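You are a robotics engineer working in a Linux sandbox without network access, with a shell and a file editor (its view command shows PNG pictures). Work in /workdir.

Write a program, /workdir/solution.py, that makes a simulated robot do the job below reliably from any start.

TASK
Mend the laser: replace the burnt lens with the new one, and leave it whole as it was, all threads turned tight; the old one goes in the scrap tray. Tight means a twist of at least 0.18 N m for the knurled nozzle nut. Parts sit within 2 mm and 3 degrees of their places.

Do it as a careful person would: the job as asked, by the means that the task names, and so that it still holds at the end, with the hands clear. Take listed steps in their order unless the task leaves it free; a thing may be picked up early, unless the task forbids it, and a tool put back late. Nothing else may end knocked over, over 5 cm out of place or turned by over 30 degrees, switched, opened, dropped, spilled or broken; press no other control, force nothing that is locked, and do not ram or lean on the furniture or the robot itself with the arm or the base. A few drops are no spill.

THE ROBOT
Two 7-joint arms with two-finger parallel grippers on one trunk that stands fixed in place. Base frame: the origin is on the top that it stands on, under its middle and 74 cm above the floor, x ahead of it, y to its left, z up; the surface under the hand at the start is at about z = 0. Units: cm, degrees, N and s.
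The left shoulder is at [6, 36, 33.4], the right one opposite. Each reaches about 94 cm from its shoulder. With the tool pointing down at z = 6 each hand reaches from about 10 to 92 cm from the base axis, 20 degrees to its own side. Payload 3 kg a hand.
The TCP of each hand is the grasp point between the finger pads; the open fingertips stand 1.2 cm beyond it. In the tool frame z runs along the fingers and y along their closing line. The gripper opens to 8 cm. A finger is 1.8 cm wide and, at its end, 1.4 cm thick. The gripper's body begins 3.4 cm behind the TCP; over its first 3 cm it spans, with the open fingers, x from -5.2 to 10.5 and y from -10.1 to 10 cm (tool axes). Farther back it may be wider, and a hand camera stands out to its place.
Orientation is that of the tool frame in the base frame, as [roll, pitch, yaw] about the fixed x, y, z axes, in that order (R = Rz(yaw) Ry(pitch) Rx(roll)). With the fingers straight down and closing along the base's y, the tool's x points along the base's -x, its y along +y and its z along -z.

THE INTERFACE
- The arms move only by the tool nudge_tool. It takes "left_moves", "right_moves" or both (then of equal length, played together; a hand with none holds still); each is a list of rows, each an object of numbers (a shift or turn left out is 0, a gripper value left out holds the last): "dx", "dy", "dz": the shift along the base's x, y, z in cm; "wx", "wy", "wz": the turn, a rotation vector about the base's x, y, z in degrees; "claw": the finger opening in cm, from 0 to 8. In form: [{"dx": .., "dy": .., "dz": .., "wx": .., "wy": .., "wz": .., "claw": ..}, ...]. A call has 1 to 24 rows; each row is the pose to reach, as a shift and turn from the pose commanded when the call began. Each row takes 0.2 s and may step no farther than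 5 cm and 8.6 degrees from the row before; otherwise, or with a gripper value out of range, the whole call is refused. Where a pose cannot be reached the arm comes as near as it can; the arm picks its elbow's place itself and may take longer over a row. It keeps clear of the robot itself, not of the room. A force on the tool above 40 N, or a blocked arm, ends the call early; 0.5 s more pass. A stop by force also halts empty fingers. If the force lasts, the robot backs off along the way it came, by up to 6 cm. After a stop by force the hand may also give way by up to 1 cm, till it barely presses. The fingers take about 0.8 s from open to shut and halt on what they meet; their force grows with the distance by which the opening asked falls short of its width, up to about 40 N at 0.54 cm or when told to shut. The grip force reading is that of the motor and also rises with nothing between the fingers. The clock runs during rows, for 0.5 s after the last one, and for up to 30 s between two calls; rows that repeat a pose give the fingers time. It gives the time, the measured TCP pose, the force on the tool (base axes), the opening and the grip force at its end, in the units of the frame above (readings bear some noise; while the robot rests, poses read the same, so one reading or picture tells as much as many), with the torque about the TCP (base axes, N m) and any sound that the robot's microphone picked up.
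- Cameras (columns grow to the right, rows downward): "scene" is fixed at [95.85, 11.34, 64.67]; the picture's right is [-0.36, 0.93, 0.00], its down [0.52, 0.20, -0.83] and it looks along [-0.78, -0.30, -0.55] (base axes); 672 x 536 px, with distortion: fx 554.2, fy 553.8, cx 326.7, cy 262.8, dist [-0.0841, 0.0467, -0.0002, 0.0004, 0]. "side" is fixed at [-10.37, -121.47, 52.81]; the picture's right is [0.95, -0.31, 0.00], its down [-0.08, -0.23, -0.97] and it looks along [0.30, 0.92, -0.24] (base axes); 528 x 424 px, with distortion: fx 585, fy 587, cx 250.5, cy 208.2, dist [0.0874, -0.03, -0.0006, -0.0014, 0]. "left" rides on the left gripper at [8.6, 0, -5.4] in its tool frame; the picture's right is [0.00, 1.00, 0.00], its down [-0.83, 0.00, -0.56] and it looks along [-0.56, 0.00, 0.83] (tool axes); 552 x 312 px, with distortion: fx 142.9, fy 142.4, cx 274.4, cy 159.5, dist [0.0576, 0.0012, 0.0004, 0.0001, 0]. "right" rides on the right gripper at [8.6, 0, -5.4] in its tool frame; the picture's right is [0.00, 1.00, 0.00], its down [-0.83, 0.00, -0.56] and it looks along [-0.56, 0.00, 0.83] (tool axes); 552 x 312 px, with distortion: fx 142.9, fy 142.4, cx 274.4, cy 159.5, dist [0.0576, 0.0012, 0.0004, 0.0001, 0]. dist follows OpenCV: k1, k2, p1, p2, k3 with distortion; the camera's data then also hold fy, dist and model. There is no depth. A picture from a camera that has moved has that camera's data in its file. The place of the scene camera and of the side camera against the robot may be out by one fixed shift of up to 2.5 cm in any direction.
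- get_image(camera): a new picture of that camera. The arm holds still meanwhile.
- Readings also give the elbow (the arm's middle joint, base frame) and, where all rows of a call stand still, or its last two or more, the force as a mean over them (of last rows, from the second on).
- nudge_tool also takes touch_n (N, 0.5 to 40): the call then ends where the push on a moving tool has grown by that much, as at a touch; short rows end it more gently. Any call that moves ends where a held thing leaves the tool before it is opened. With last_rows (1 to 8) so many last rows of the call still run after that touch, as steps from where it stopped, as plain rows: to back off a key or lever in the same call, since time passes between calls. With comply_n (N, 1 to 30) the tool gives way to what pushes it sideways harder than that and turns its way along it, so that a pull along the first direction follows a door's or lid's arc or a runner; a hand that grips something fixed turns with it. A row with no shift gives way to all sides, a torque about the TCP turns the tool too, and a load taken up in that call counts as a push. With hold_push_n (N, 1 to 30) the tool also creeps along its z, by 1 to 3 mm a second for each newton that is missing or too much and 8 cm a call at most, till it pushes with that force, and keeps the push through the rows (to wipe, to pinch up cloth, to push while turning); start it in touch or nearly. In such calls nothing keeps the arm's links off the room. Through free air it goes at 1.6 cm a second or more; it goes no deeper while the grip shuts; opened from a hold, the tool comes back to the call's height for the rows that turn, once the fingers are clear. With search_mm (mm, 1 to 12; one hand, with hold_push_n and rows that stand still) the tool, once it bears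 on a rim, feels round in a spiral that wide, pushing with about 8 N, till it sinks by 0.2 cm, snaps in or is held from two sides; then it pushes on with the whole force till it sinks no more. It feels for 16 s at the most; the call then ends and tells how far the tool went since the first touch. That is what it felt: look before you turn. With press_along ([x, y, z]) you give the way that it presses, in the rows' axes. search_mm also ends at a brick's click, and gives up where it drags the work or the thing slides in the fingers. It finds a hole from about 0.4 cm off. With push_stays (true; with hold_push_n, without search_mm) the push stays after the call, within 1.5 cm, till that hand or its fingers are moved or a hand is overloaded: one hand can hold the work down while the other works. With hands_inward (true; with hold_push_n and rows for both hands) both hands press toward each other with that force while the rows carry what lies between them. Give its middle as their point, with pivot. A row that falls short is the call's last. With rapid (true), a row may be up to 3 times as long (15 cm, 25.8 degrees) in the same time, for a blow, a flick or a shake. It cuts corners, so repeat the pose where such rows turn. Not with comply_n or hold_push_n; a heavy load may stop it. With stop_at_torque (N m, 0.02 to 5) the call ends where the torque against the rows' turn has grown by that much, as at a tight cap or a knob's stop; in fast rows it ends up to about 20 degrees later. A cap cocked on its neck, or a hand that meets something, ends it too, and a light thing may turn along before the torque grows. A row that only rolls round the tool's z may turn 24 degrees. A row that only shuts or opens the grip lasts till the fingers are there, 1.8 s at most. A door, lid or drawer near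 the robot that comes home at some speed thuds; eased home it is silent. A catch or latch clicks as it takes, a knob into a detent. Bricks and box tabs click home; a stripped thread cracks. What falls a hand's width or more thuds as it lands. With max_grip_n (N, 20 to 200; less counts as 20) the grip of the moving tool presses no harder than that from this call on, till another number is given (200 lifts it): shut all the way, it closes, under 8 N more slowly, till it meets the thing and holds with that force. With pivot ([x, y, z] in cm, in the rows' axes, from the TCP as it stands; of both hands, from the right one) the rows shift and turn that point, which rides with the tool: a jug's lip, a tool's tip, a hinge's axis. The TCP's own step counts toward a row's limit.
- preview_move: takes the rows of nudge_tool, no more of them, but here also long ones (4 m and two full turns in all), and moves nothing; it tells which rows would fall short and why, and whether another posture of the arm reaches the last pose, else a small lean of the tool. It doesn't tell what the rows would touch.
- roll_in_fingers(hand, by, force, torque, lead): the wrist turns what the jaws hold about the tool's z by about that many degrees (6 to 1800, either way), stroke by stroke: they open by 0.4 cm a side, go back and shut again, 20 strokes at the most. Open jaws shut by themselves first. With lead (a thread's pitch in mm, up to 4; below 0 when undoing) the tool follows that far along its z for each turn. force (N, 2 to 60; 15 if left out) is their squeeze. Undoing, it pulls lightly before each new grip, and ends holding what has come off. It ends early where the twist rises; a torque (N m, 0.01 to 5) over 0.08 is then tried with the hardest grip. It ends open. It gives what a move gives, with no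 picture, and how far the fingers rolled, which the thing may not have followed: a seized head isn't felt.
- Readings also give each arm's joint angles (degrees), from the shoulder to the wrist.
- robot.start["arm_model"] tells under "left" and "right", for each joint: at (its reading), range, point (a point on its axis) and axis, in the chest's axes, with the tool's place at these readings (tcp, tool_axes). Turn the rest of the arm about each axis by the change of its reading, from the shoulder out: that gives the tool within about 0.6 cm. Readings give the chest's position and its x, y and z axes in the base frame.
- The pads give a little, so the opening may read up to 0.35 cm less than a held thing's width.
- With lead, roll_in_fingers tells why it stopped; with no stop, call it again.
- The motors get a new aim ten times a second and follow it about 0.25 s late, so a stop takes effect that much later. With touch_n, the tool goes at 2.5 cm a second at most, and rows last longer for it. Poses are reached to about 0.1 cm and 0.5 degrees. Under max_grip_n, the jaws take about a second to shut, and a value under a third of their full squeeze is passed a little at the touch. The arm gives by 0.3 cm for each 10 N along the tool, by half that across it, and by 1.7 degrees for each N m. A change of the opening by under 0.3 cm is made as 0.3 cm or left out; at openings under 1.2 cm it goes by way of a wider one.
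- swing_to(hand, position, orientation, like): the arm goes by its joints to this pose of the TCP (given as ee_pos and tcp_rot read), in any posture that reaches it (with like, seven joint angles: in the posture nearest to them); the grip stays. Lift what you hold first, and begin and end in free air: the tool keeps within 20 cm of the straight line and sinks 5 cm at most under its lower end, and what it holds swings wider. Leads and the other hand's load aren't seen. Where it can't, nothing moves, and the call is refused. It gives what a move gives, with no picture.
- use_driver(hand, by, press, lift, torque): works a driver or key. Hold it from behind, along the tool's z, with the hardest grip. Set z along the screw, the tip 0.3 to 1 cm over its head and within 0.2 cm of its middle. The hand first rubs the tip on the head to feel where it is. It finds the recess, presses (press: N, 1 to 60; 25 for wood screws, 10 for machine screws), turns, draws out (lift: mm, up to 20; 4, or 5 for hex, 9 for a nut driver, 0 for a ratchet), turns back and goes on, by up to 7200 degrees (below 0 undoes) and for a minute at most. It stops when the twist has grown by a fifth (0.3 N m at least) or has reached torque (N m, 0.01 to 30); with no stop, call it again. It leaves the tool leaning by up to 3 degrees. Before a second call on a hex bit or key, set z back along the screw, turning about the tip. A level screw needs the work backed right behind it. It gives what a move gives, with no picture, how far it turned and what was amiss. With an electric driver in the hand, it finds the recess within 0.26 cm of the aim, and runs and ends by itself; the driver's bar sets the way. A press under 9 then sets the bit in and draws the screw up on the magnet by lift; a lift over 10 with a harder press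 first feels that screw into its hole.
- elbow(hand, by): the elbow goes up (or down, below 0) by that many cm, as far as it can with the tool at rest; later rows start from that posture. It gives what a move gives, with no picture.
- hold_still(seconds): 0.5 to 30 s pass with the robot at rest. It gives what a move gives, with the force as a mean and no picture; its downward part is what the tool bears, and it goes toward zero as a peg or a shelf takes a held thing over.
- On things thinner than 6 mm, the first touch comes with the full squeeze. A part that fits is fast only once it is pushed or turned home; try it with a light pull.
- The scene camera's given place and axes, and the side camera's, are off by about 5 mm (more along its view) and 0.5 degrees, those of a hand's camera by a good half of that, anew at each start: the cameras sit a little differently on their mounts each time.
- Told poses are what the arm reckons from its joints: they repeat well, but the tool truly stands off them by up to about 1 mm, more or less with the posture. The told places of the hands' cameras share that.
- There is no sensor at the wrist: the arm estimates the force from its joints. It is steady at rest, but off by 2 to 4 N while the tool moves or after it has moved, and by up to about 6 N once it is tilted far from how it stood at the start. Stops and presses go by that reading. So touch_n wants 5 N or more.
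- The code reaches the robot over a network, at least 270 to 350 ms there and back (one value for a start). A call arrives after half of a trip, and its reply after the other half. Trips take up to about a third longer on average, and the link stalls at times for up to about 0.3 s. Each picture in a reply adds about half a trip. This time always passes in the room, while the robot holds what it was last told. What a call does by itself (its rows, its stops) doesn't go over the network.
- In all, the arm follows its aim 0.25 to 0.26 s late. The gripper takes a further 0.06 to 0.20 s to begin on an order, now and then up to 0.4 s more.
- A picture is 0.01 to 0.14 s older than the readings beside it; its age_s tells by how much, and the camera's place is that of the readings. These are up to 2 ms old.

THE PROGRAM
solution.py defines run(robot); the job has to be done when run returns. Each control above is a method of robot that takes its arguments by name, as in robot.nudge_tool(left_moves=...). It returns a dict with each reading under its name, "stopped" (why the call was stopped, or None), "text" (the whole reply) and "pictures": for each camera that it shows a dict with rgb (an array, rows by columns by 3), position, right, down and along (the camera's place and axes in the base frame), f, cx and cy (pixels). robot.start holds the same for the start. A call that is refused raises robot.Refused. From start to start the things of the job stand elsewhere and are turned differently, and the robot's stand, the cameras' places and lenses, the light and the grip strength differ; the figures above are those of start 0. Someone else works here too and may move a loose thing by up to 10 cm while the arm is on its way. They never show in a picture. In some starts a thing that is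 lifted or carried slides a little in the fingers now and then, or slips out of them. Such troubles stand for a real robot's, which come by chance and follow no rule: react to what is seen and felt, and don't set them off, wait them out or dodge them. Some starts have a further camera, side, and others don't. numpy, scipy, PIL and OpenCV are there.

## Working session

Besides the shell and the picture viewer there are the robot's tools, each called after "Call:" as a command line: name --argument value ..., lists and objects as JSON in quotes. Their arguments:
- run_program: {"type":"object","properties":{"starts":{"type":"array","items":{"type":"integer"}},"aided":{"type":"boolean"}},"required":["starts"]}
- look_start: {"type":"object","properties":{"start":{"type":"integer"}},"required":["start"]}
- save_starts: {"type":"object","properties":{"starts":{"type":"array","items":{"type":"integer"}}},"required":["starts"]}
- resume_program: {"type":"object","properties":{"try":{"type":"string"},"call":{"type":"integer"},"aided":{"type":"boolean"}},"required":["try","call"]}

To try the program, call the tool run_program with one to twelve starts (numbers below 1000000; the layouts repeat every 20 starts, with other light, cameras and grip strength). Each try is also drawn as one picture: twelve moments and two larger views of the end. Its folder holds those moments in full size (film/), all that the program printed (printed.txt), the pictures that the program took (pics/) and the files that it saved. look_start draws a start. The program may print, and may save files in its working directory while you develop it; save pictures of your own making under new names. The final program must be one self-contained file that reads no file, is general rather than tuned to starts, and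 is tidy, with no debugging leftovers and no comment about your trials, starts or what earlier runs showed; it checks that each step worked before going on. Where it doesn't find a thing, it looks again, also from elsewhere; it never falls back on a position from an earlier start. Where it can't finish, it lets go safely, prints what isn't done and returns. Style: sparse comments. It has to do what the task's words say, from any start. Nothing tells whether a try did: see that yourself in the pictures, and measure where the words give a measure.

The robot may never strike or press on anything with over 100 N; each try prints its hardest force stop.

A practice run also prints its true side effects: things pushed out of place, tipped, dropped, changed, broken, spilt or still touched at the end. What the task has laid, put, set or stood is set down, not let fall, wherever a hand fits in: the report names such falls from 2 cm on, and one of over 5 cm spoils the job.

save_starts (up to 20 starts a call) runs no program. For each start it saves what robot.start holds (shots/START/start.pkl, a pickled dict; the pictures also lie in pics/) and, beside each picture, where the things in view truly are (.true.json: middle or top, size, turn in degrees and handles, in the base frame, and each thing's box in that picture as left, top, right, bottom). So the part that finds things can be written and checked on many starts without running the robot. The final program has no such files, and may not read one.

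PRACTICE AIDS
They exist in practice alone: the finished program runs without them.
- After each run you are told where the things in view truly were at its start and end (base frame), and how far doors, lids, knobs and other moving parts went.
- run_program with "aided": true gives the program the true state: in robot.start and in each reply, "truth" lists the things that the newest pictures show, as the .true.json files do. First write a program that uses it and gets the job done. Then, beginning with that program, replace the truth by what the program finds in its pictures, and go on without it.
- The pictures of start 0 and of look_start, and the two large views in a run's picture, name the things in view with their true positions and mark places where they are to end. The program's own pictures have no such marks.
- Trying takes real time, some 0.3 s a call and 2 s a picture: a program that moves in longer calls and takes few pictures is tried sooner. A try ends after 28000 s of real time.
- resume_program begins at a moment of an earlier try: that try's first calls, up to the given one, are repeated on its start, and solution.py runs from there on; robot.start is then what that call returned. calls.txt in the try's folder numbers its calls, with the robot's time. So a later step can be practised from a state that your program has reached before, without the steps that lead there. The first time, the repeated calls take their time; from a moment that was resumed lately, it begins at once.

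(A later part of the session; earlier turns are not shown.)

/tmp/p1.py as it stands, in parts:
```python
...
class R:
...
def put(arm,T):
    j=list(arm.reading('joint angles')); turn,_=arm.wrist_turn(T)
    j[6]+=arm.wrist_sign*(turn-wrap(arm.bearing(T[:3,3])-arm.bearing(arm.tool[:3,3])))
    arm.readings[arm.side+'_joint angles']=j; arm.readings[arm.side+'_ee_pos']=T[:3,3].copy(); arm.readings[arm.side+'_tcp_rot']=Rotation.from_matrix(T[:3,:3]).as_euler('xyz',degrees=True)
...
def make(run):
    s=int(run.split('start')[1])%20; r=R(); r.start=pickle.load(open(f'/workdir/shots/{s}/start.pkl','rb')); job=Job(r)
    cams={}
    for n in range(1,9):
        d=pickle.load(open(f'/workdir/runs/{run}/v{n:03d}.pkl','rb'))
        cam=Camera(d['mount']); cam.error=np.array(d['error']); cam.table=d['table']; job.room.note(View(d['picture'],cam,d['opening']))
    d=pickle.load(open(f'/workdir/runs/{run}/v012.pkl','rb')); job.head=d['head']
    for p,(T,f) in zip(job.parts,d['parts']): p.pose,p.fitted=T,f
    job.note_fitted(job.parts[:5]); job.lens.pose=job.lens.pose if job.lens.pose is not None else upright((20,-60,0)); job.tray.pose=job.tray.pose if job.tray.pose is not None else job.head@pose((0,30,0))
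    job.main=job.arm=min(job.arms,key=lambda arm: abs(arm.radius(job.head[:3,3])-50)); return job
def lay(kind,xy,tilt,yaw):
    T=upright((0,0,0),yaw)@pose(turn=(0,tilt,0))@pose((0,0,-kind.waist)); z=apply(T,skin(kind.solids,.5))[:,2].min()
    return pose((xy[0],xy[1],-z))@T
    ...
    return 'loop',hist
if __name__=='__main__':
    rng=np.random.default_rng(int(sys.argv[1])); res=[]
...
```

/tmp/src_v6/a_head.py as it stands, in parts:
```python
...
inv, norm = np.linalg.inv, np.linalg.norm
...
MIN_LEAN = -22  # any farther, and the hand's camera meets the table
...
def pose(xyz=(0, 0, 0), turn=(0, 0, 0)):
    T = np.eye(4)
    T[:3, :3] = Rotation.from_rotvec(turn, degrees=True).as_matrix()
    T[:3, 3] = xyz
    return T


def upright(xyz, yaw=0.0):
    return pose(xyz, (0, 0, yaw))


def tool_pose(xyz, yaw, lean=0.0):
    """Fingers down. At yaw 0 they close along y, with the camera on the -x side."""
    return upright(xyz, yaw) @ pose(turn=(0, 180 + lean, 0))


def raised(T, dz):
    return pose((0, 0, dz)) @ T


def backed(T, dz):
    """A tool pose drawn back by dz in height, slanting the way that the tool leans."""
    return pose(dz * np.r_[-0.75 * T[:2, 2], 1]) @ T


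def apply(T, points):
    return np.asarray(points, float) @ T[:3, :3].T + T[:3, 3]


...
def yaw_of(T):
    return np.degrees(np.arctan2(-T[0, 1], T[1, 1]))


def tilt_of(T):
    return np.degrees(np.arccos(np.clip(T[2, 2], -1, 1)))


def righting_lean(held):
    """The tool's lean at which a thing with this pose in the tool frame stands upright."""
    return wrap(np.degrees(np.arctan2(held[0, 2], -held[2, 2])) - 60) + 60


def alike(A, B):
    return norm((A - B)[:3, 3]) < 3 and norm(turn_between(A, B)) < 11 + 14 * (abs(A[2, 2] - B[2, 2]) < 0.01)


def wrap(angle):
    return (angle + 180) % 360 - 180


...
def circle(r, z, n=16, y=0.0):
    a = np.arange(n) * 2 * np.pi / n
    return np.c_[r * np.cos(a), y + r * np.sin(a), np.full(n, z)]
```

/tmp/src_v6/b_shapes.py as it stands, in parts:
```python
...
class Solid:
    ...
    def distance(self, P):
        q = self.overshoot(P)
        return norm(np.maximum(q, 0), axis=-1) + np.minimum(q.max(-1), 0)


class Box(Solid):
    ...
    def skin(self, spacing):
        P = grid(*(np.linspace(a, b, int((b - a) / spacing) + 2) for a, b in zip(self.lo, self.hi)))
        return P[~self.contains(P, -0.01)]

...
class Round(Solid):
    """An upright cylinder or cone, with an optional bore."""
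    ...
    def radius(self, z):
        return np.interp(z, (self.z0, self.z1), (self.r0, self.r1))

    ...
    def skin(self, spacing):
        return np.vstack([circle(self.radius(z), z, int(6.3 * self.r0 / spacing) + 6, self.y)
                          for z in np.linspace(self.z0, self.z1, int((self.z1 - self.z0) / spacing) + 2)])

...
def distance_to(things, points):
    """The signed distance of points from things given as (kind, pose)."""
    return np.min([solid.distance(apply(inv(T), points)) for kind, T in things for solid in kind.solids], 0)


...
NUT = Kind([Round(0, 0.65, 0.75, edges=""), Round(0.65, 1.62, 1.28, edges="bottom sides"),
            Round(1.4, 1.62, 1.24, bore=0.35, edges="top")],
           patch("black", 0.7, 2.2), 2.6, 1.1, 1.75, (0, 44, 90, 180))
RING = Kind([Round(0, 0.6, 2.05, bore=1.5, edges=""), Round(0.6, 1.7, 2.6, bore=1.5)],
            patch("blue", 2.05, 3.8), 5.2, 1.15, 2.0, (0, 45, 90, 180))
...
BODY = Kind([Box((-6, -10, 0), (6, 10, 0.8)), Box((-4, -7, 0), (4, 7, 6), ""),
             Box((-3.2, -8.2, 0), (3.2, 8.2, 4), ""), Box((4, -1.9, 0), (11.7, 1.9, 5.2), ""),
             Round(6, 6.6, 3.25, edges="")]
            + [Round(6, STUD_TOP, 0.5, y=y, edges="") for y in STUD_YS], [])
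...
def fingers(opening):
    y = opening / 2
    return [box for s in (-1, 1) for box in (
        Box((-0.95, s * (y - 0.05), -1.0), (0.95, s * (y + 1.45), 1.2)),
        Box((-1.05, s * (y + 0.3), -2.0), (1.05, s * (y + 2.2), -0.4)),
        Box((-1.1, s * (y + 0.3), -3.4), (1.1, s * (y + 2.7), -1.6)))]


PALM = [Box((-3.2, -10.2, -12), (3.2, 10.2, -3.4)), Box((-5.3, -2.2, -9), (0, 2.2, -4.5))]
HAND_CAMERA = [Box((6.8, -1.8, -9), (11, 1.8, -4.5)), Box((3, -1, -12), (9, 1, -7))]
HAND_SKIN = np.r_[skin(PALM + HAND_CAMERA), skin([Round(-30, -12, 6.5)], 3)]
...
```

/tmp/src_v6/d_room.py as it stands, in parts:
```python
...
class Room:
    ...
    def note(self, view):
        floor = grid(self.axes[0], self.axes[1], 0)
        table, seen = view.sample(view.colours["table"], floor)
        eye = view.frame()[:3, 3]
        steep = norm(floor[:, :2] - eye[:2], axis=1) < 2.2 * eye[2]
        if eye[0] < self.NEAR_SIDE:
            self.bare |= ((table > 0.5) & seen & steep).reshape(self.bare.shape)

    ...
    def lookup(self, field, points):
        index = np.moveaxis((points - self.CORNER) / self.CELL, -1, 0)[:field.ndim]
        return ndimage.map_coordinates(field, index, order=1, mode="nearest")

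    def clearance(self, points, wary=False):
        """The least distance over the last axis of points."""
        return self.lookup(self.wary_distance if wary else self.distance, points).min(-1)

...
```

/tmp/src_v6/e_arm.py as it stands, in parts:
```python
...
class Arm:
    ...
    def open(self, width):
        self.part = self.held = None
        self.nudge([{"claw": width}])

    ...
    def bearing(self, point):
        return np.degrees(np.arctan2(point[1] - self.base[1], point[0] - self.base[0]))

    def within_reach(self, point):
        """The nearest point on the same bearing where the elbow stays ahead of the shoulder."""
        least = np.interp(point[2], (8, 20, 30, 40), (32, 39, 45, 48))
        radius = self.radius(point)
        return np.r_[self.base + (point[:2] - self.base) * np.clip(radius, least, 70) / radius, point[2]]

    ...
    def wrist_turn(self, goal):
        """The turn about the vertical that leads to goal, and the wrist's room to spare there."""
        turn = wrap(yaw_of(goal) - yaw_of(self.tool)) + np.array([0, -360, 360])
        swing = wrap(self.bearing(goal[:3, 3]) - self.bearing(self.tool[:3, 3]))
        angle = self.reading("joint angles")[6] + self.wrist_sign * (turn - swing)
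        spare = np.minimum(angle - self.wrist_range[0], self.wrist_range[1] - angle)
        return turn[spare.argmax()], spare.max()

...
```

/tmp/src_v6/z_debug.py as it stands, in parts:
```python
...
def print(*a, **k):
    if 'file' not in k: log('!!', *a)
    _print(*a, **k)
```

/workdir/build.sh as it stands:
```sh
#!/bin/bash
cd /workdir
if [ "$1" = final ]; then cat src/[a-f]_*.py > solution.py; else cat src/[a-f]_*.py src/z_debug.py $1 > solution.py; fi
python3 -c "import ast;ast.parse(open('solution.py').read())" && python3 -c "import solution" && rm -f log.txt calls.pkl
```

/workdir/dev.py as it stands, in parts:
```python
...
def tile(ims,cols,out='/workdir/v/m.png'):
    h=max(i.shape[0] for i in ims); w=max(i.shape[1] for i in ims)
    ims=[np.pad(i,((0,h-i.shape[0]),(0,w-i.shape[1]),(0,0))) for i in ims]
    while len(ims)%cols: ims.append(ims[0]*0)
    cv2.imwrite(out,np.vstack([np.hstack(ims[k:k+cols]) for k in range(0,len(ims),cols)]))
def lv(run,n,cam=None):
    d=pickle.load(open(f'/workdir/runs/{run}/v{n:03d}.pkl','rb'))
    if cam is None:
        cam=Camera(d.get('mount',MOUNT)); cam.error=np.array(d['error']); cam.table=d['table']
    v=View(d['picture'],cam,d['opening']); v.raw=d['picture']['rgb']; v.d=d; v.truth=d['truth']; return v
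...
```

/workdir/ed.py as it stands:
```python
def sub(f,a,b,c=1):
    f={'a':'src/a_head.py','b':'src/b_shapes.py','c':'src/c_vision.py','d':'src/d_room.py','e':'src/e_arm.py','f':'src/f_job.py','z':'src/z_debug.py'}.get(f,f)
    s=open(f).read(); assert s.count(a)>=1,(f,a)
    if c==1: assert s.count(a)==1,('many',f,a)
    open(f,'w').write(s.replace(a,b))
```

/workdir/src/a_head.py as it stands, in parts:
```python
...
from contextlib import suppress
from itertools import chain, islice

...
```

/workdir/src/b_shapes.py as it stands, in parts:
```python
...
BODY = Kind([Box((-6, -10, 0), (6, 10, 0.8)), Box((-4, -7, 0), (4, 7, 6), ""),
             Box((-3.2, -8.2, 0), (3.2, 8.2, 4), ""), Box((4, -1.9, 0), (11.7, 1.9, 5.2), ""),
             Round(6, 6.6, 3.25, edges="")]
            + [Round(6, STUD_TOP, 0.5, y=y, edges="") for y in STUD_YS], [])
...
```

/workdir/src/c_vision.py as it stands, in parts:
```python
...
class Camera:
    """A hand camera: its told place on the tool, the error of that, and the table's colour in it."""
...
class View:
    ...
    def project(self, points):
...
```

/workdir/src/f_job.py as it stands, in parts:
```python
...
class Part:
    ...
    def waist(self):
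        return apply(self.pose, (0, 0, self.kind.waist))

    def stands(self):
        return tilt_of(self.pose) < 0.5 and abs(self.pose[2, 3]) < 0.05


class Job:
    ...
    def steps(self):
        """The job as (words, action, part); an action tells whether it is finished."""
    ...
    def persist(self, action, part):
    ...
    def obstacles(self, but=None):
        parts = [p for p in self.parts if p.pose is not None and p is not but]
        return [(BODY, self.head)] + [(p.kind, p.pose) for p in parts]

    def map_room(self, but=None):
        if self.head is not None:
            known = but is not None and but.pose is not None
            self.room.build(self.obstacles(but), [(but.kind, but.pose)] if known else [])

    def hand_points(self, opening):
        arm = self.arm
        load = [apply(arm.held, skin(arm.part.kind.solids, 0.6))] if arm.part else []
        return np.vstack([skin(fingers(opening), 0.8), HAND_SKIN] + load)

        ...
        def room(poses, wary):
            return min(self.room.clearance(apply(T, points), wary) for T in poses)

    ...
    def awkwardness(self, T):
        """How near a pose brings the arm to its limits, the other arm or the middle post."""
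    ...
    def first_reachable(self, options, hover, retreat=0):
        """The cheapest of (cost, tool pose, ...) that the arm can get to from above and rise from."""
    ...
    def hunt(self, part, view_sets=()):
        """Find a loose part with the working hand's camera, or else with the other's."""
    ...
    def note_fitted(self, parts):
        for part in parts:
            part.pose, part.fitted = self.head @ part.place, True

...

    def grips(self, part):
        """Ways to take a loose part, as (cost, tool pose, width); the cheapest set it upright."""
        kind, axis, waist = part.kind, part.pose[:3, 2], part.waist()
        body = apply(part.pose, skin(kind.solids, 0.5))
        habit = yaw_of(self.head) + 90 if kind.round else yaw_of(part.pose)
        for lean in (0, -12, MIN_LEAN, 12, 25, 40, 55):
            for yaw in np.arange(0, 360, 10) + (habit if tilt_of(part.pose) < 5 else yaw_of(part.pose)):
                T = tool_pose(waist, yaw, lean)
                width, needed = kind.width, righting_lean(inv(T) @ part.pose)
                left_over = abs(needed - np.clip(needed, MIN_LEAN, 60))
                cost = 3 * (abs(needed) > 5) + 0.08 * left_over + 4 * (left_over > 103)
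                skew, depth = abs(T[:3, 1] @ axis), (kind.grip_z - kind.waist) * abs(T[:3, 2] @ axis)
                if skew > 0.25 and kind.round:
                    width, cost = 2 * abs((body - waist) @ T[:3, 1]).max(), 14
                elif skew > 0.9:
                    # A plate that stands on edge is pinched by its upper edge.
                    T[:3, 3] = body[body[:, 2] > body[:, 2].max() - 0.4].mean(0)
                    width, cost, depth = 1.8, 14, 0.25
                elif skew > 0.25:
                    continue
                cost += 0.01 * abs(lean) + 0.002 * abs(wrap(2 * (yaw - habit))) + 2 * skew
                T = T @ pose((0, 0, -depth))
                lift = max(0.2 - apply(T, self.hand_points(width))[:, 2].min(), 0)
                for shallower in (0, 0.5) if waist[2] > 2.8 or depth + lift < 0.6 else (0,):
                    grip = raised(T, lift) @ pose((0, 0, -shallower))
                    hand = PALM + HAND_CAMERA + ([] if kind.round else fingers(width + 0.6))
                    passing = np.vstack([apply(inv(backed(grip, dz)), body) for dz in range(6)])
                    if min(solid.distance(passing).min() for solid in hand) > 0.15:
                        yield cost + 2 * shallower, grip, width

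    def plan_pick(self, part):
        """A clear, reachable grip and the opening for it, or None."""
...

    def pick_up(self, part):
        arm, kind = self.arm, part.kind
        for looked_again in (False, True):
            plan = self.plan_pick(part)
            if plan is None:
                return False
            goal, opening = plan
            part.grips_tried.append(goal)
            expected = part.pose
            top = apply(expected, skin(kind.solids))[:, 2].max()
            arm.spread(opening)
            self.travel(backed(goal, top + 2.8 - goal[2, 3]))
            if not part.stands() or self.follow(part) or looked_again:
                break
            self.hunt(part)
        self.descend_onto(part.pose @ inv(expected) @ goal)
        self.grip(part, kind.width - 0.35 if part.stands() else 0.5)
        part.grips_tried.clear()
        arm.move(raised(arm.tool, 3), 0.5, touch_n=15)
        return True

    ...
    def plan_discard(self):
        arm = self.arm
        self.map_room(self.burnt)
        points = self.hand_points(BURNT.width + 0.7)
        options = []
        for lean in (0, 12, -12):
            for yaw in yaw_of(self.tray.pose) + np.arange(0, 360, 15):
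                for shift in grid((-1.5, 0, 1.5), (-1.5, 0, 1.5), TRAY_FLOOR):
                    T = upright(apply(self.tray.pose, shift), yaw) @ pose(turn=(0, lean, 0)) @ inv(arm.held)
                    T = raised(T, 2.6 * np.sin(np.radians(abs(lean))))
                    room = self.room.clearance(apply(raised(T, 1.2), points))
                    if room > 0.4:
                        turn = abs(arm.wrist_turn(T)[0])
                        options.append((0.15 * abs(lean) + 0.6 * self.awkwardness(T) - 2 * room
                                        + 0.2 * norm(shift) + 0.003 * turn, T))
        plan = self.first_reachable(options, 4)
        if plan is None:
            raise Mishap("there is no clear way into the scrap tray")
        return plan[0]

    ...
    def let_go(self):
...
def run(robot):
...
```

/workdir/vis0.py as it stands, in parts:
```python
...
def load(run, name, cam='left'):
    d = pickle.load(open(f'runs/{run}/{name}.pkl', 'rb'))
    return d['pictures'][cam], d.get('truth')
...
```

View /workdir/v/m.png

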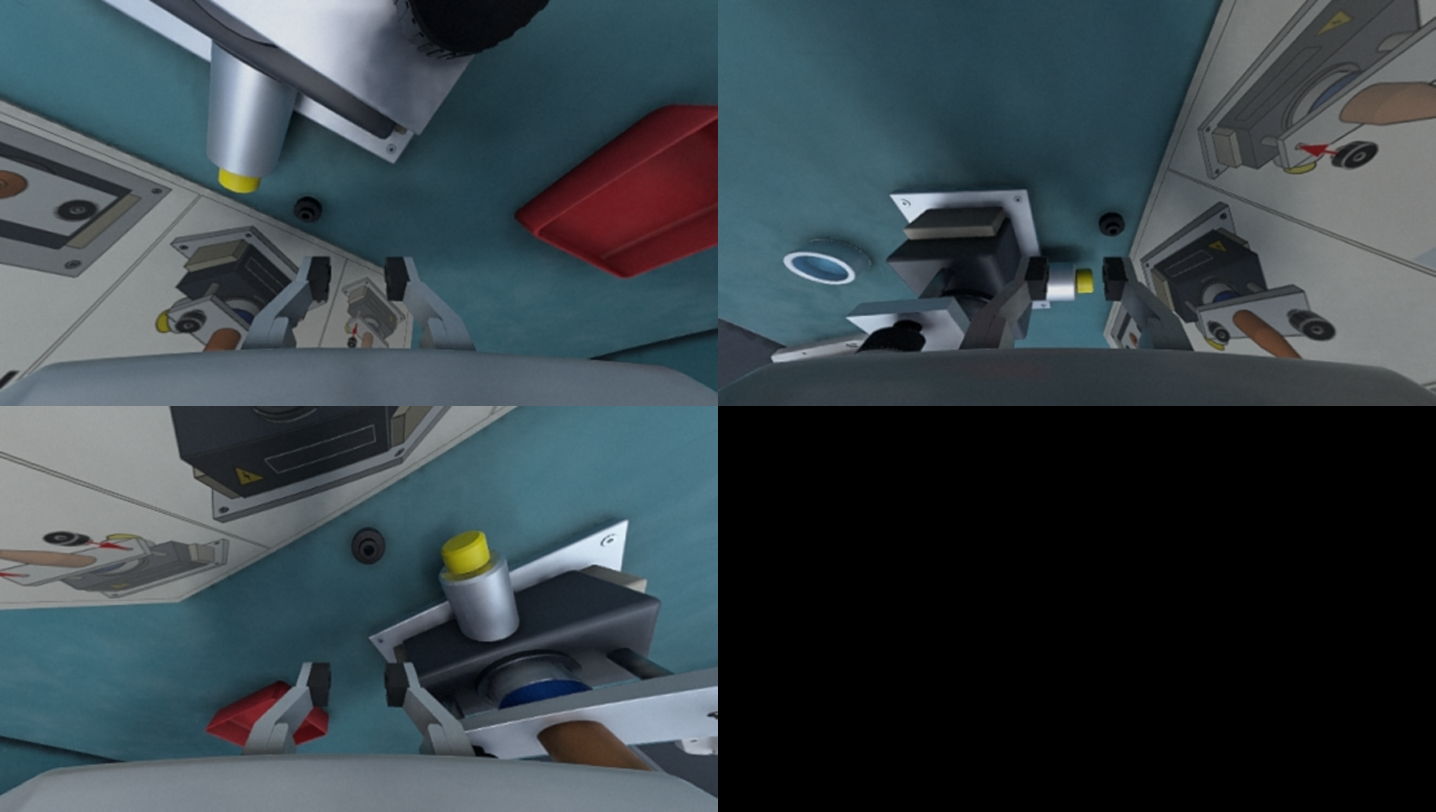

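```bash
cd /workdir && cat > /tmp/r1.py <<'E'
import sys; sys.argv=['x']; exec(open('/tmp/p1.py').read().split("if __name__")[0])
np.set_printoptions(precision=2,suppress=True,linewidth=200)
def state(run,N):
    s=int(run.split('start')[1])%20; r=R(); r.start=pickle.load(open(f'/workdir/shots/{s}/start.pkl','rb')); job=Job(r)
    for n in range(1,N+1):
        d=pickle.load(open(f'/workdir/runs/{run}/v{n:03d}.pkl','rb'))
        cam=Camera(d['mount']); cam.error=np.array(d['error']); cam.table=d['table']; job.room.note(View(d['picture'],cam,d['opening']))
    job.head=d['head']
    for p,(T,f) in zip(job.parts,d['parts']): p.pose,p.fitted=T,f
    job.main=job.arm=job.arms[0]; return job
if __name__=='__main__':
    job=state('035_start306',24); nut=job.nuts[0]; print([ (p.name,p.pose[:3,3]) for p in job.parts])
    nut=[n for n in job.nuts if not n.fitted and n.pose[2,3]>-1 and n.pose[1,3]<0][-1]
    nut.pose=lay(NUT,(44.97,-5.95),180,0); job.map_room(nut)
    print('leeway along x',[(x,round(float(job.room.lookup(job.room.leeway,np.array([[x,-6.,0]]))[0]),1)) for x in range(44,51)])
    put(job.arm,tool_pose((41,-2,10),150))
    res=[]
    for cost,T,width in job.grips(nut):
        way=[backed(T,dz) for dz in (0,1.5,3,5,8)]+[raised(T,3)]
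        P=np.vstack([apply(w,HAND_SKIN) for w in way]); F=np.vstack([apply(w,skin(fingers(width+.6),.6)) for w in way])
        kn=distance_to(job.obstacles(nut),P).min(); al=job.room.clearance(P)
        res.append((min(al,job.room.clearance(F)),kn,al,job.room.clearance(F),distance_to(job.obstacles(nut),F).min(),yaw_of(T),righting_lean(inv(T)),T[2,3],job.awkwardness(T)))
    for r in sorted(res)[::-1][:12]: print(np.array(r))
E
python3 /tmp/r1.py
```

```text
[('nozzle nut', array([39.64, -3.14,  0.  ])), ('nozzle nut', array([30.96, -5.67,  9.8 ])), ('gas nozzle', array([ 30.97, -11.17,   9.  ])), ('pressure ring', array([ 30.97, -11.17,   7.3 ])), ('burnt lens', array([ 30.97, -11.17,   6.  ])), ('new lens', array([14.87, -9.28, -0.  ])), ('scrap tray', array([31.04, 18.56,  0.  ]))]
leeway along x [(44, 4.1), (45, 3.2), (46, 2.2), (47, 1.4), (48, 0.5), (49, -1.0), (50, -2.0)]
[ -0.6   -0.4   -0.6    0.47   0.47 -10.     0.     1.4    0.  ]
[-0.74 -0.4  -0.74  1.2   1.2  -0.    0.    1.4   0.  ]
[ -0.97  -0.97  -0.97  -0.22  -0.32 -20.   -12.     1.57   0.  ]
[ -1.04  -0.4   -1.04  -0.18  -0.2  -20.     0.     1.4    0.  ]
[  -1.14   -1.14   -1.14    0.46    0.38 -160.     25.      1.69    0.  ]
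[ -1.2   -0.97  -1.2   -0.13  -0.2  -30.   -12.     1.57   0.  ]
[ -1.37  -1.31  -1.37  -0.02  -0.05 140.    25.     1.69    inf]
[ -1.4   -1.49  -1.4   -0.13  -0.19 -30.   -22.     1.67    inf]
[  -1.4    -1.43   -1.4     0.15    0.06 -170.     25.      1.69    0.  ]
[ -1.41  -1.5   -1.41   0.31   0.24 140.    40.     1.73    inf]
[-1.41 -0.26 -1.41  1.29  1.74 10.    0.    1.4   0.  ]
[ -1.43  -1.43  -1.43  -0.38  -0.38 180.    25.     1.69   0.78]
```

```bash
cd /workdir && cat > /tmp/r2.py <<'E'
import sys; args=sys.argv[1:]; exec(open('/tmp/r1.py').read().split("if __name__")[0])
from multiprocessing import Pool
def one(run):
    rng=np.random.default_rng(int(run.split('start')[1])); job=make(run); out=[]; lens0=job.lens.pose
    for i in range(int(args[0])):
        part=[job.nuts[0],job.nuts[1],job.ring,job.nuts[0],job.lens][i%5]; job.note_fitted(job.parts[:5]); job.lens.pose=lens0
        if part.kind is not NUT:
            job.plate.pose=upright((30,-60,0)); job.nuts[0].pose=upright((40,-60,0)); job.nuts[1].pose=upright((45,-60,0))
        tilt=rng.choice([0,0,44,90,180,180] if part.kind is NUT else [0,0,180] if part.kind is RING else [0]); part.pose=None; job.map_room(part)
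        while True:
            xy=job.head[:2,3]+rng.uniform(-20,20,2); yaw=rng.uniform(0,360); T=lay(part.kind,xy,tilt,yaw); P=apply(T,skin(part.kind.solids,.5))
            if distance_to([(BODY,job.head)],P).min()<0: T=raised(T,.81); P=P+(0,0,.81); 
            d=distance_to([(BODY,job.head)],P).min()
            if T[2,3]>.5 and distance_to([(BODY,job.head)],np.array([[*xy,.7]]))[0]>0: 
                if abs(P[:,2].min()-.81)<.01: continue
            if 0<d<7 and job.room.clearance(P)>0 and norm(xy)>9: break
        part.pose,part.fitted=T,False; plan=None
        for arm in job.arms:
            job.arm=arm; arm.part=None; put(arm,tool_pose(arm.within_reach(part.waist()+(0,0,12)),arm.bearing(part.waist())))
            plan=job.plan_pick(part)
            if plan: break
        out.append((run,part.name,int(tilt),np.round(apply(inv(job.head),part.waist()),1),round(d,1),plan is not None))
    return out
if __name__=='__main__':
  with Pool(2) as p: res=sum(p.map(one,args[1:]),[])
  for r in res:
    if not r[-1]: print(*r)
  for nm in ('nozzle nut','pressure ring','new lens'): print(nm,np.mean([r[-1] for r in res if r[1]==nm]),len([r for r in res if r[1]==nm]))
E
time OMP_NUM_THREADS=1 python3 /tmp/r2.py 25 035_start306 035_start312 035_start317 035_start319 035_start302 035_start313 035_start305 035_start309
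```

```text
Traceback (most recent call last):
  File "/tmp/r2.py", line 1, in <module>
    import sys; args=sys.argv[1:]; exec(open('/tmp/r1.py').read().split("if __name__")[0])
                                   ~~~~^^^^^^^^^^^^^^^^^^^^^^^^^^^^^^^^^^^^^^^^^^^^^^^^^^^
  File "<string>", line 1
    import sys; sys.argv=['x']; exec(open('/tmp/p1.py').read().split("
                                                                     ^
SyntaxError: unterminated string literal (detected at line 1)

real	0m0.029s
user	0m0.020s
sys	0m0.008s
```

```bash
cd /workdir && sed -i "s|open('/tmp/r1.py').read().split(\"if __name__\")\[0\]|open('/tmp/r1.py').read().rsplit(\"if __name__\",1)[0]|" /tmp/r2.py && time OMP_NUM_THREADS=1 python3 /tmp/r2.py 25 035_start306 035_start312 035_start317 035_start319 035_start302 035_start313 035_start305 035_start309
```

```text
035_start306 nozzle nut 44 [15.3  5.1  1.3] 3.5 False
035_start306 pressure ring 0 [10.2  5.6  1.2] 1.1 False
035_start312 nozzle nut 0 [-5.5  2.5  1.9] 0.0 False
035_start312 pressure ring 0 [12.3 -7.4  1.2] 2.9 False
035_start312 nozzle nut 0 [7.9 9.3 1.1] 0.6 False
035_start312 nozzle nut 90 [12.5 10.8  1.3] 5.2 False
035_start312 nozzle nut 0 [ 9.5 -6.   1.1] 2.2 False
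035_start312 nozzle nut 90 [11.4  9.8  1.3] 4.1 False
035_start312 nozzle nut 90 [ 5.8 -4.8  2.1] 0.0 False
035_start317 nozzle nut 180 [ 8.7 16.3  0.5] 5.5 False
035_start313 nozzle nut 44 [7.3 4.1 1.3] 0.1 False
035_start309 nozzle nut 0 [13.3  4.2  1.1] 1.5 False
035_start309 nozzle nut 0 [11.   5.   1.1] 1.8 False
035_start309 nozzle nut 90 [11.   6.9  1.3] 3.7 False
035_start309 nozzle nut 0 [13.3  7.7  1.1] 4.8 False
nozzle nut 0.8916666666666667 120
pressure ring 0.95 40
new lens 1.0 40
real	1m23.435s
user	2m36.871s
sys	0m3.482s
```

```bash
cd /workdir && cat > /tmp/r3.py <<'E'
exec(open('/workdir/dev.py').read())
vs=[lv('035_start306',k) for k in (22,24)]; ims=[]
for v in vs:
    H=v.d['head']; im=cv2.resize(np.ascontiguousarray(v.raw[...,::-1]),None,fx=5,fy=5,interpolation=cv2.INTER_CUBIC)
    for x,r,zc,col in ((10.2,1.9,3.0,(0,0,255)),(11.6,1.1,3.0,(255,0,0)),(6,1.9,3.0,(0,255,0))):
        a=np.arange(40)*np.pi/20; P=np.c_[np.full(40,x),r*np.cos(a),zc+r*np.sin(a)]
        for u in (v.project(apply(H,P))+.5)*5-.5: cv2.circle(im,tuple(np.rint(u).astype(int)),2,col,-1)
    c=np.rint(v.project(apply(H,(8,0,3)))*5).astype(int); ims.append(im[max(c[1]-330,0):c[1]+330,c[0]-330:c[0]+330])
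tile(ims,2)
E
python3 /tmp/r3.py
```

```text
(no output)
```

View /workdir/v/m.png

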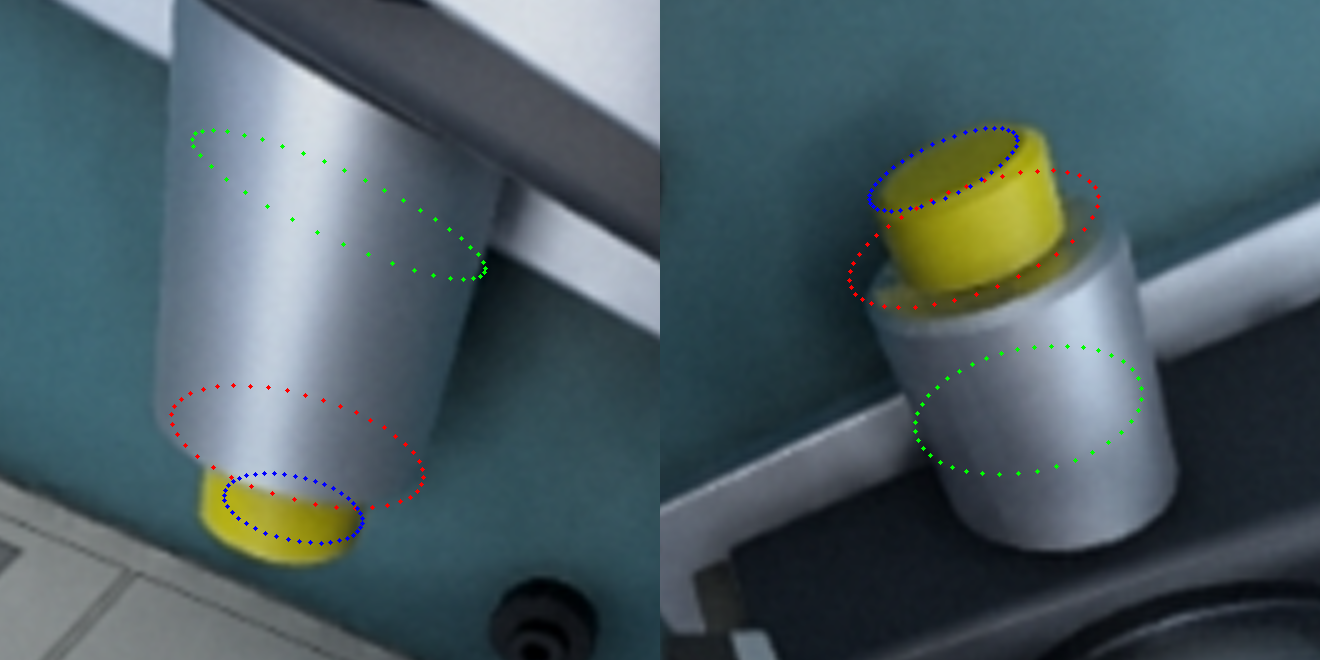

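```bash
cd /workdir && python3 - <<'E'
exec(open('ed.py').read())
sub('b','''             Box((-3.2, -8.2, 0), (3.2, 8.2, 4), ""), Box((4, -1.9, 0), (11.7, 1.9, 5.2), ""),
             Round(6, 6.6, 3.25, edges="")]''','''             Box((-3.2, -8.2, 0), (3.2, 8.2, 4), ""), Box((4, -1.9, 0), (10.1, 1.9, 5.2), ""),
             Box((10, -1.3, 0), (11.7, 1.3, 4.7), ""), Round(6, 6.6, 3.25, edges="")]''')
s=open('src/f_job.py').read()
i=s.index('    def grips(self, part):'); j=s.index('    def pick_up(self, part):')
s=s[:i]+'''    def grips(self, part, cramped):
        """Ways to take a loose part, as (cost, tool pose, width); the cheapest set it upright.

        In a cramped place the hand may also cant sideways and take the part with its very tips.
        """
        kind, axis, waist = part.kind, part.pose[:3, 2], part.waist()
        body = apply(part.pose, skin(kind.solids, 0.5))
        habit = yaw_of(self.head) + 90 if kind.round else yaw_of(part.pose)
        yaws = np.arange(0, 360, 10) + (habit if tilt_of(part.pose) < 5 else yaw_of(part.pose))
        for lean, cant, yaw in product((0, -12, MIN_LEAN, 12, 25, 40, 55), (0, -13, 13)[:1 + 2 * cramped], yaws):
            T = tool_pose(waist, yaw, lean) @ pose(turn=(cant, 0, 0))
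            width, needed = kind.width, righting_lean(inv(T) @ part.pose)
            left_over = abs(needed - np.clip(needed, MIN_LEAN, 60))
            cost = 3 * (abs(needed) > 5) + 0.08 * left_over + 4 * (left_over > 103)
            skew, depth = abs(T[:3, 1] @ axis), (kind.grip_z - kind.waist) * abs(T[:3, 2] @ axis)
            if skew > 0.25 and kind.round:
                width, cost = 2 * abs((body - waist) @ T[:3, 1]).max(), 14
            elif skew > 0.9:
                # A plate that stands on edge is pinched by its upper edge.
                T[:3, 3] = body[body[:, 2] > body[:, 2].max() - 0.4].mean(0)
                width, cost, depth = 1.8, 14, 0.25
            elif skew > 0.25:
                continue
            cost += 0.01 * abs(lean) + 0.002 * abs(wrap(2 * (yaw - habit))) + 2 * skew
            T = T @ pose((0, 0, -depth))
            lift = max(0.2 - apply(T, self.hand_points(width))[:, 2].min(), 0)
            T = raised(T, lift)
            depths = [0] + [0.5] * bool(waist[2] > 2.8 or depth + lift < 0.6)
            if cramped and kind.round and abs(T[:3, 2] @ axis) > 0.85:
                depths.append(max(0.7 - apply(inv(T), body)[:, 2].min(), 0))
            for shallower in depths:
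                grip = T @ pose((0, 0, -shallower))
                hand = PALM + HAND_CAMERA + ([] if kind.round else fingers(width + 0.6))
                passing = np.vstack([apply(inv(backed(grip, dz)), body) for dz in range(6)])
                if min(solid.distance(passing).min() for solid in hand) > 0.15:
                    yield cost + 2 * shallower, grip, width

    def plan_pick(self, part, cramped=False):
        """A clear, reachable grip and the opening for it, or None."""
        self.map_room(part)
        options = []
        for cost, T, width in self.grips(part, cramped):
            cost += self.awkwardness(T) + 4 * sum(alike(T, other) for other in part.grips_tried)
            if cost == np.inf:
                continue
            if part is self.plate and part.stands():
                cost += 3 * (self.arm.wrist_turn(self.head @ part.place @ inv(part.pose) @ T)[1] < 30)
            way = [backed(T, dz) for dz in (0, 1.5, 3, 5, 8)] + [raised(T, 3)]
            palm = min(self.room.clearance(apply(on_way, HAND_SKIN)) for on_way in way)
            for opening in (width + 1.5, width + 0.6) if palm > 0.25 - 0.15 * cramped else ():
                points = skin(fingers(opening), 0.6)
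                tips = min(self.room.clearance(apply(on_way, points)) for on_way in way)
                if tips > 0.1:
                    options.append((cost - min(palm, 2.5) - 1.5 * min(tips, 1) - opening + width, T, opening))
        return self.first_reachable(options, 4)

'''+s[j:]
open('src/f_job.py','w').write(s)
sub('a','from itertools import chain, islice','from itertools import chain, islice, product')
E
sed -i 's/for arm in job.arms:$/for cr,arm in product((False,True),job.arms):/; s/plan=job.plan_pick(part)$/plan=job.plan_pick(part,cr)/; s/round(d,1),plan is not None))/round(d,1),cr and plan and (round(righting_lean(inv(plan[0]))),round(np.degrees(plan[0][2,1])),round(plan[0][2,3],2)),plan is not None))/; s/if not r\[-1\]: print/if not r[-1] or r[-2]: print/' /tmp/r2.py;  time OMP_NUM_THREADS=1 python3 /tmp/r2.py 25 035_start306 035_start312 035_start317 035_start319 035_start302 035_start313 035_start305 035_start309
```

```text
035_start306 nozzle nut 44 [15.3  5.1  1.3] 3.9 None False
035_start306 pressure ring 0 [10.2  5.6  1.2] 1.1 (0, 13, np.float64(2.28)) True
035_start312 nozzle nut 0 [-5.5  2.5  1.9] 0.0 (-22, 0, np.float64(3.45)) True
035_start312 pressure ring 0 [12.3 -7.4  1.2] 3.3 (0, 13, np.float64(2.28)) True
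035_start312 nozzle nut 0 [7.9 9.3 1.1] 0.6 (0, -13, np.float64(1.99)) True
035_start312 nozzle nut 90 [12.5 10.8  1.3] 5.2 (26, 12, np.float64(2.22)) True
035_start312 nozzle nut 0 [ 9.5 -6.   1.1] 2.2 (0, 13, np.float64(2.57)) True
035_start312 nozzle nut 90 [11.4  9.8  1.3] 4.1 (0, -13, np.float64(1.98)) True
035_start312 nozzle nut 90 [ 5.8 -4.8  2.1] 0.0 None False
035_start317 nozzle nut 180 [ 8.7 16.3  0.5] 5.5 (-23, -12, np.float64(2.21)) True
035_start313 nozzle nut 44 [7.3 4.1 1.3] 0.1 (41, 10, np.float64(2.51)) True
035_start309 nozzle nut 0 [13.3  4.2  1.1] 2.0 (12, -13, np.float64(2.15)) True
035_start309 nozzle nut 0 [11.   5.   1.1] 1.9 (0, 13, np.float64(1.99)) True
035_start309 nozzle nut 0 [13.3  7.7  1.1] 5.4 (0, 0, np.float64(2.32)) True
nozzle nut 0.9833333333333333 120
pressure ring 1.0 40
new lens 1.0 40
real	1m47.471s
user	3m9.414s
sys	0m3.526s
```

```bash
cd /workdir && python3 - <<'E'
exec(open('ed.py').read())
sub('f','''        for lean, cant, yaw in product((0, -12, MIN_LEAN, 12, 25, 40, 55), (0, -13, 13)[:1 + 2 * cramped], yaws):
''','''        cants = (0, -13, 13) if cramped else (0,)
        for lean, cant, yaw in product((0, -12, MIN_LEAN, 12, 25, 40, 55), cants, yaws):
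''')
sub('f','''                depths.append(max(0.7 - apply(inv(T), body)[:, 2].min(), 0))
''','''                x, y, z = apply(inv(T), body).T
                rim = max(z[(abs(x) < 0.4) & (side * y > 0.4)].min(initial=0.7) for side in (-1, 1))
                depths.append(0.7 - rim)
''')
sub('f','''        return self.first_reachable(options, 4)

    def pick_up''','''        plan = self.first_reachable(options, 4)
        return plan if plan or cramped else self.plan_pick(part, True)

    def pick_up''')
E
cat > x12.py <<'E'


def run(robot):
    RUN, N, STEP = open('/workdir/v/resume.txt').read().split(); N = int(N); RUN = '/workdir/runs/' + RUN
    base = pickle.load(open(f"/workdir/shots/{int(RUN.split('start')[1]) % 20}/start.pkl", 'rb'))
    start = dict(robot.start); start['arm_model'] = base['arm_model']
    start['pictures'] = {s: robot.get_image(camera=s)['pictures'][s] for s in ('left', 'right')}
    class Proxy:
        def __getattr__(self, k): return start if k == 'start' else getattr(robot, k)
    job = Job(Proxy())
    for n in range(1, N + 1):
        d = pickle.load(open(f'{RUN}/v{n:03d}.pkl', 'rb')); arm = job.arms[d['side'] == 'right']
        arm.camera.mount, arm.camera.error, arm.camera.table = d['mount'], np.array(d['error']), d['table']
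        job.room.note(View(d['picture'], arm.camera, d['opening']))
    job.arm = arm
    for arm in job.arms:
        arm.bias = np.array(start['pictures'][arm.side]['position']) - apply(arm.tool, arm.camera.mount[:3, 3])
    Arm.learn_bias = lambda self, eye: None
    job.head = d['head']; job.main = min(job.arms, key=lambda arm: abs(arm.radius(job.head[:3, 3]) - 50))
    for p, (T, f) in zip(job.parts, d['parts']): p.pose, p.fitted = T, f
    _, action, part = job.steps()[int(STEP)]
    job.hunt(part)
    try: job.persist(action, part); print('step done')
    except GiveUp as e: print('GiveUp', e)
    job.let_go()
E
echo "035_start306 24 1" > v/resume.txt; ./build.sh x12.py; sed -n 120,128p runs/035_start306/calls.txt | cut -c1-150
```

```text
120 262.1 s get_image
121 264.4 s nudge_tool
122 264.7 s get_image
123 267.0 s nudge_tool
124 268.5 s swing_to
125 268.9 s get_image
126 275.3 s nudge_tool
127 276.7 s swing_to
128 280.5 s nudge_tool
```

Call:
resume_program --try "runs/035_start306" --call 125 --aided true

```text
start 306: the program ran to its end; ended at 327 s after 26 calls; force stops 0; side effects: none; picture: runs/036_start306/film.png
truly, at the start (base frame, cm): lens middle [14.9, -9.1, 1.0], turned 19.0 degrees; gas nozzle middle [31.0, -11.0, 12.0], turned -90.0 degrees; knurled nozzle nut middle [31.0, -5.5, 10.6], turned -90.0 degrees; knurled nozzle nut middle [31.0, -16.5, 10.6], turned -90.0 degrees; burnt lens middle [31.0, -11.0, 6.9], turned -90.0 degrees; scrap tray top [31.0, 19.0, 0.4], turned -90.0 degrees; leaflet middle [57.0, -10.6, 13.3], turned -97.0 degrees; torch middle [68.0, 33.0, 2.2], turned -70.0 degrees; scrap tray middle [31.0, 19.0, 1.4], turned -90.0 degrees
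truly, at the end (base frame, cm): lens middle [14.9, -9.1, 1.0], turned 19.0 degrees; pressure ring middle [31.0, -11.0, 8.1], turned -90.0 degrees; gas nozzle middle [31.0, -11.0, 12.0], turned -90.0 degrees; knurled nozzle nut middle [31.0, -5.5, 10.6], turned -90.0 degrees; knurled nozzle nut middle [45.0, -5.8, 0.8], turned 137.0 degrees; burnt lens middle [31.0, -11.0, 6.9], turned -90.0 degrees; scrap tray top [31.0, 19.0, 0.4], turned -90.0 degrees
GiveUp there is no clear way to the nozzle nut
```

```bash
cd /workdir && grep -v "look \|move<\|swivel\|straighten" runs/036_start306/log.txt | cut -c1-170 | head -30; cat > /tmp/r4.py <<'E'
import sys; exec(open('/tmp/r1.py').read().rsplit("if __name__",1)[0])
job=state('035_start306',24); nut=job.nuts[0]
nut.pose=lay(NUT,(44.97,-5.95),180,0); job.map_room(nut)
put(job.arm,tool_pose((41,-2,10),150))
res=[]
for cost,T,width in job.grips(nut,True):
    way=[backed(T,dz) for dz in (0,1.5,3,5,8)]+[raised(T,3)]
    P=np.vstack([apply(w,HAND_SKIN) for w in way]); F=np.vstack([apply(w,skin(fingers(width+.6),.6)) for w in way])
    kn=distance_to(job.obstacles(nut),P).min(); al=job.room.clearance(P); worst=np.tile(HAND_SKIN,(6,1))[job.room.lookup(job.room.distance,P).argmin()]
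    res.append((min(al,job.room.clearance(F)),kn,al,job.room.clearance(F),yaw_of(T),righting_lean(inv(T)),np.degrees(T[2,1]),T[2,3],job.awkwardness(T),*worst,job.room.lookup(job.room.distance,P).argmin()//len(HAND_SKIN)))
for r in sorted(res)[::-1][:12]: print(np.array(r))
E
python3 /tmp/r4.py
```

```text
[0|0] == hunt nozzle nut
[0|1]    preview l [39.64 -3.14 31.  ] yaw -4 tilt 0 True
[286|9]    preview l [41.3 -2.3  9.6] yaw 148 tilt 0 True
[304|18]    lying [44.75 -5.75  1.1 ] -> [44.95 -5.96  0.81] tilt 180 support 0.79
[304|18] -> examine nozzle nut True [44.95 -5.96  1.62] [([31.0, -5.5, 10.6], -90.0, 0), ([45.0, -5.8, 0.8], 137.0, 180)]
[304|18] == take nozzle nut
[304|18] -> plan_pick nozzle nut False cpu 1.9
[304|18] -> plan_pick nozzle nut False cpu 2.4
[320|21] -> plan_pick nozzle nut False cpu 2.0
[320|21] -> plan_pick nozzle nut False cpu 2.6
[320|21] !! GiveUp there is no clear way to the nozzle nut
[324|22]    r open<let_go<run [ 19.   -81.94  37.96] yaw -73.9 tilt 0.3 F [1.1, -1.3, -0.4] Tz 0.01 w 7.99 g 0.0 q1,3,7 -55 -18 4 el [  4 -37  66]  
[326|23]    r let_go<run<<module> [ 18.94 -81.97  41.93] yaw -73.9 tilt 0.3 F [0.3, -0.4, -2.1] Tz -0.09 w 7.99 g 0.0 q1,3,7 -55 -17 4 el [  3 -37  66]  
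[  0.01  -0.12   0.01   1.56  10.     0.   -12.89   2.14   0.    11.     1.8   -4.5    2.  ]
[ -0.03  -0.03  -0.03   1.56  10.     0.   -12.89   1.99   0.    11.     1.8   -4.5    0.  ]
[  -0.07   -0.07   -0.07    0.88 -165.57   25.57   11.68    2.22     inf   -5.3     2.2    -4.5     0.  ]
[  -0.07   -0.07   -0.07    0.88 -165.57   25.57   11.68    2.22     inf   -5.3     2.2    -4.5     0.  ]
[ -0.15   0.31  -0.15   1.25  -0.     0.   -12.89   2.15   0.    -5.3    1.1   -4.5    0.  ]
[ -0.15   0.16  -0.15   0.47 -10.     0.     0.     2.32   0.    -5.3    2.2   -4.5    0.  ]
[ -0.17  -0.17  -0.17   0.25 -20.   -12.     0.     2.37   0.     3.2   -7.93  -3.4    0.  ]
[ -0.22   0.3   -0.22   1.24  -0.     0.   -12.89   1.99   0.    -5.3    1.1   -4.5    0.  ]
[  -0.24   -0.37   -0.24    0.43 -175.57   25.57   11.68    2.26     inf   -3.2     4.53   -3.4     0.  ]
[  -0.24   -0.38   -0.24    0.42 -175.57   25.57   11.68    2.22     inf   -3.2     4.53   -3.4     0.  ]
[-0.3   0.31 -0.3   1.2  -0.    0.    0.    2.32  0.   -5.3  -2.2  -4.5   0.  ]
[ -0.34  -0.22  -0.34   0.27 174.43  25.57  11.68   2.22    inf  11.    -0.9   -4.5    0.  ]
```

```bash
cd /workdir && python3 - <<'E'
exec(open('ed.py').read())
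sub('f','''            for opening in (width + 1.5, width + 0.6) if palm > 0.25 - 0.15 * cramped else ():
''','''            cost += 25 * max(0.25 - palm, 0) - min(palm, 2.5)
            for opening in (width + 1.5, width + 0.6) if palm > (-0.25 if cramped else 0.25) else ():
''')
sub('f','cost - min(palm, 2.5) - 1.5 * min(tips, 1) - opening + width','cost - 1.5 * min(tips, 1) - opening + width')
E
./build.sh x12.py
```

```text
(no output)
```

Call:
resume_program --try "runs/035_start306" --call 125 --aided true

```text
start 306: the program ran to its end; ended at 493 s after 111 calls; force stops 0; side effects: none; picture: runs/037_start306/film.png
truly, at the start (base frame, cm): lens middle [14.9, -9.1, 1.0], turned 19.0 degrees; gas nozzle middle [31.0, -11.0, 12.0], turned -90.0 degrees; knurled nozzle nut middle [31.0, -5.5, 10.6], turned -90.0 degrees; knurled nozzle nut middle [31.0, -16.5, 10.6], turned -90.0 degrees; burnt lens middle [31.0, -11.0, 6.9], turned -90.0 degrees; scrap tray top [31.0, 19.0, 0.4], turned -90.0 degrees; leaflet middle [57.0, -10.6, 13.3], turned -97.0 degrees; torch middle [68.0, 33.0, 2.2], turned -70.0 degrees; scrap tray middle [31.0, 19.0, 1.4], turned -90.0 degrees
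truly, at the end (base frame, cm): lens middle [14.9, -9.1, 1.0], turned 19.0 degrees; pressure ring middle [31.0, -11.0, 8.1], turned -90.0 degrees; gas nozzle middle [31.0, -11.0, 12.0], turned -90.0 degrees; knurled nozzle nut middle [31.0, -5.5, 10.6], turned -90.0 degrees; knurled nozzle nut middle [45.2, -6.6, 0.8], turned -92.0 degrees; burnt lens middle [31.0, -11.0, 6.9], turned -90.0 degrees; scrap tray top [31.0, 19.0, 0.4], turned -90.0 degrees
Trying again: the nozzle nut slipped.
Trying again: the nozzle nut slipped.
Trying again: the nozzle nut slipped.
step done
```

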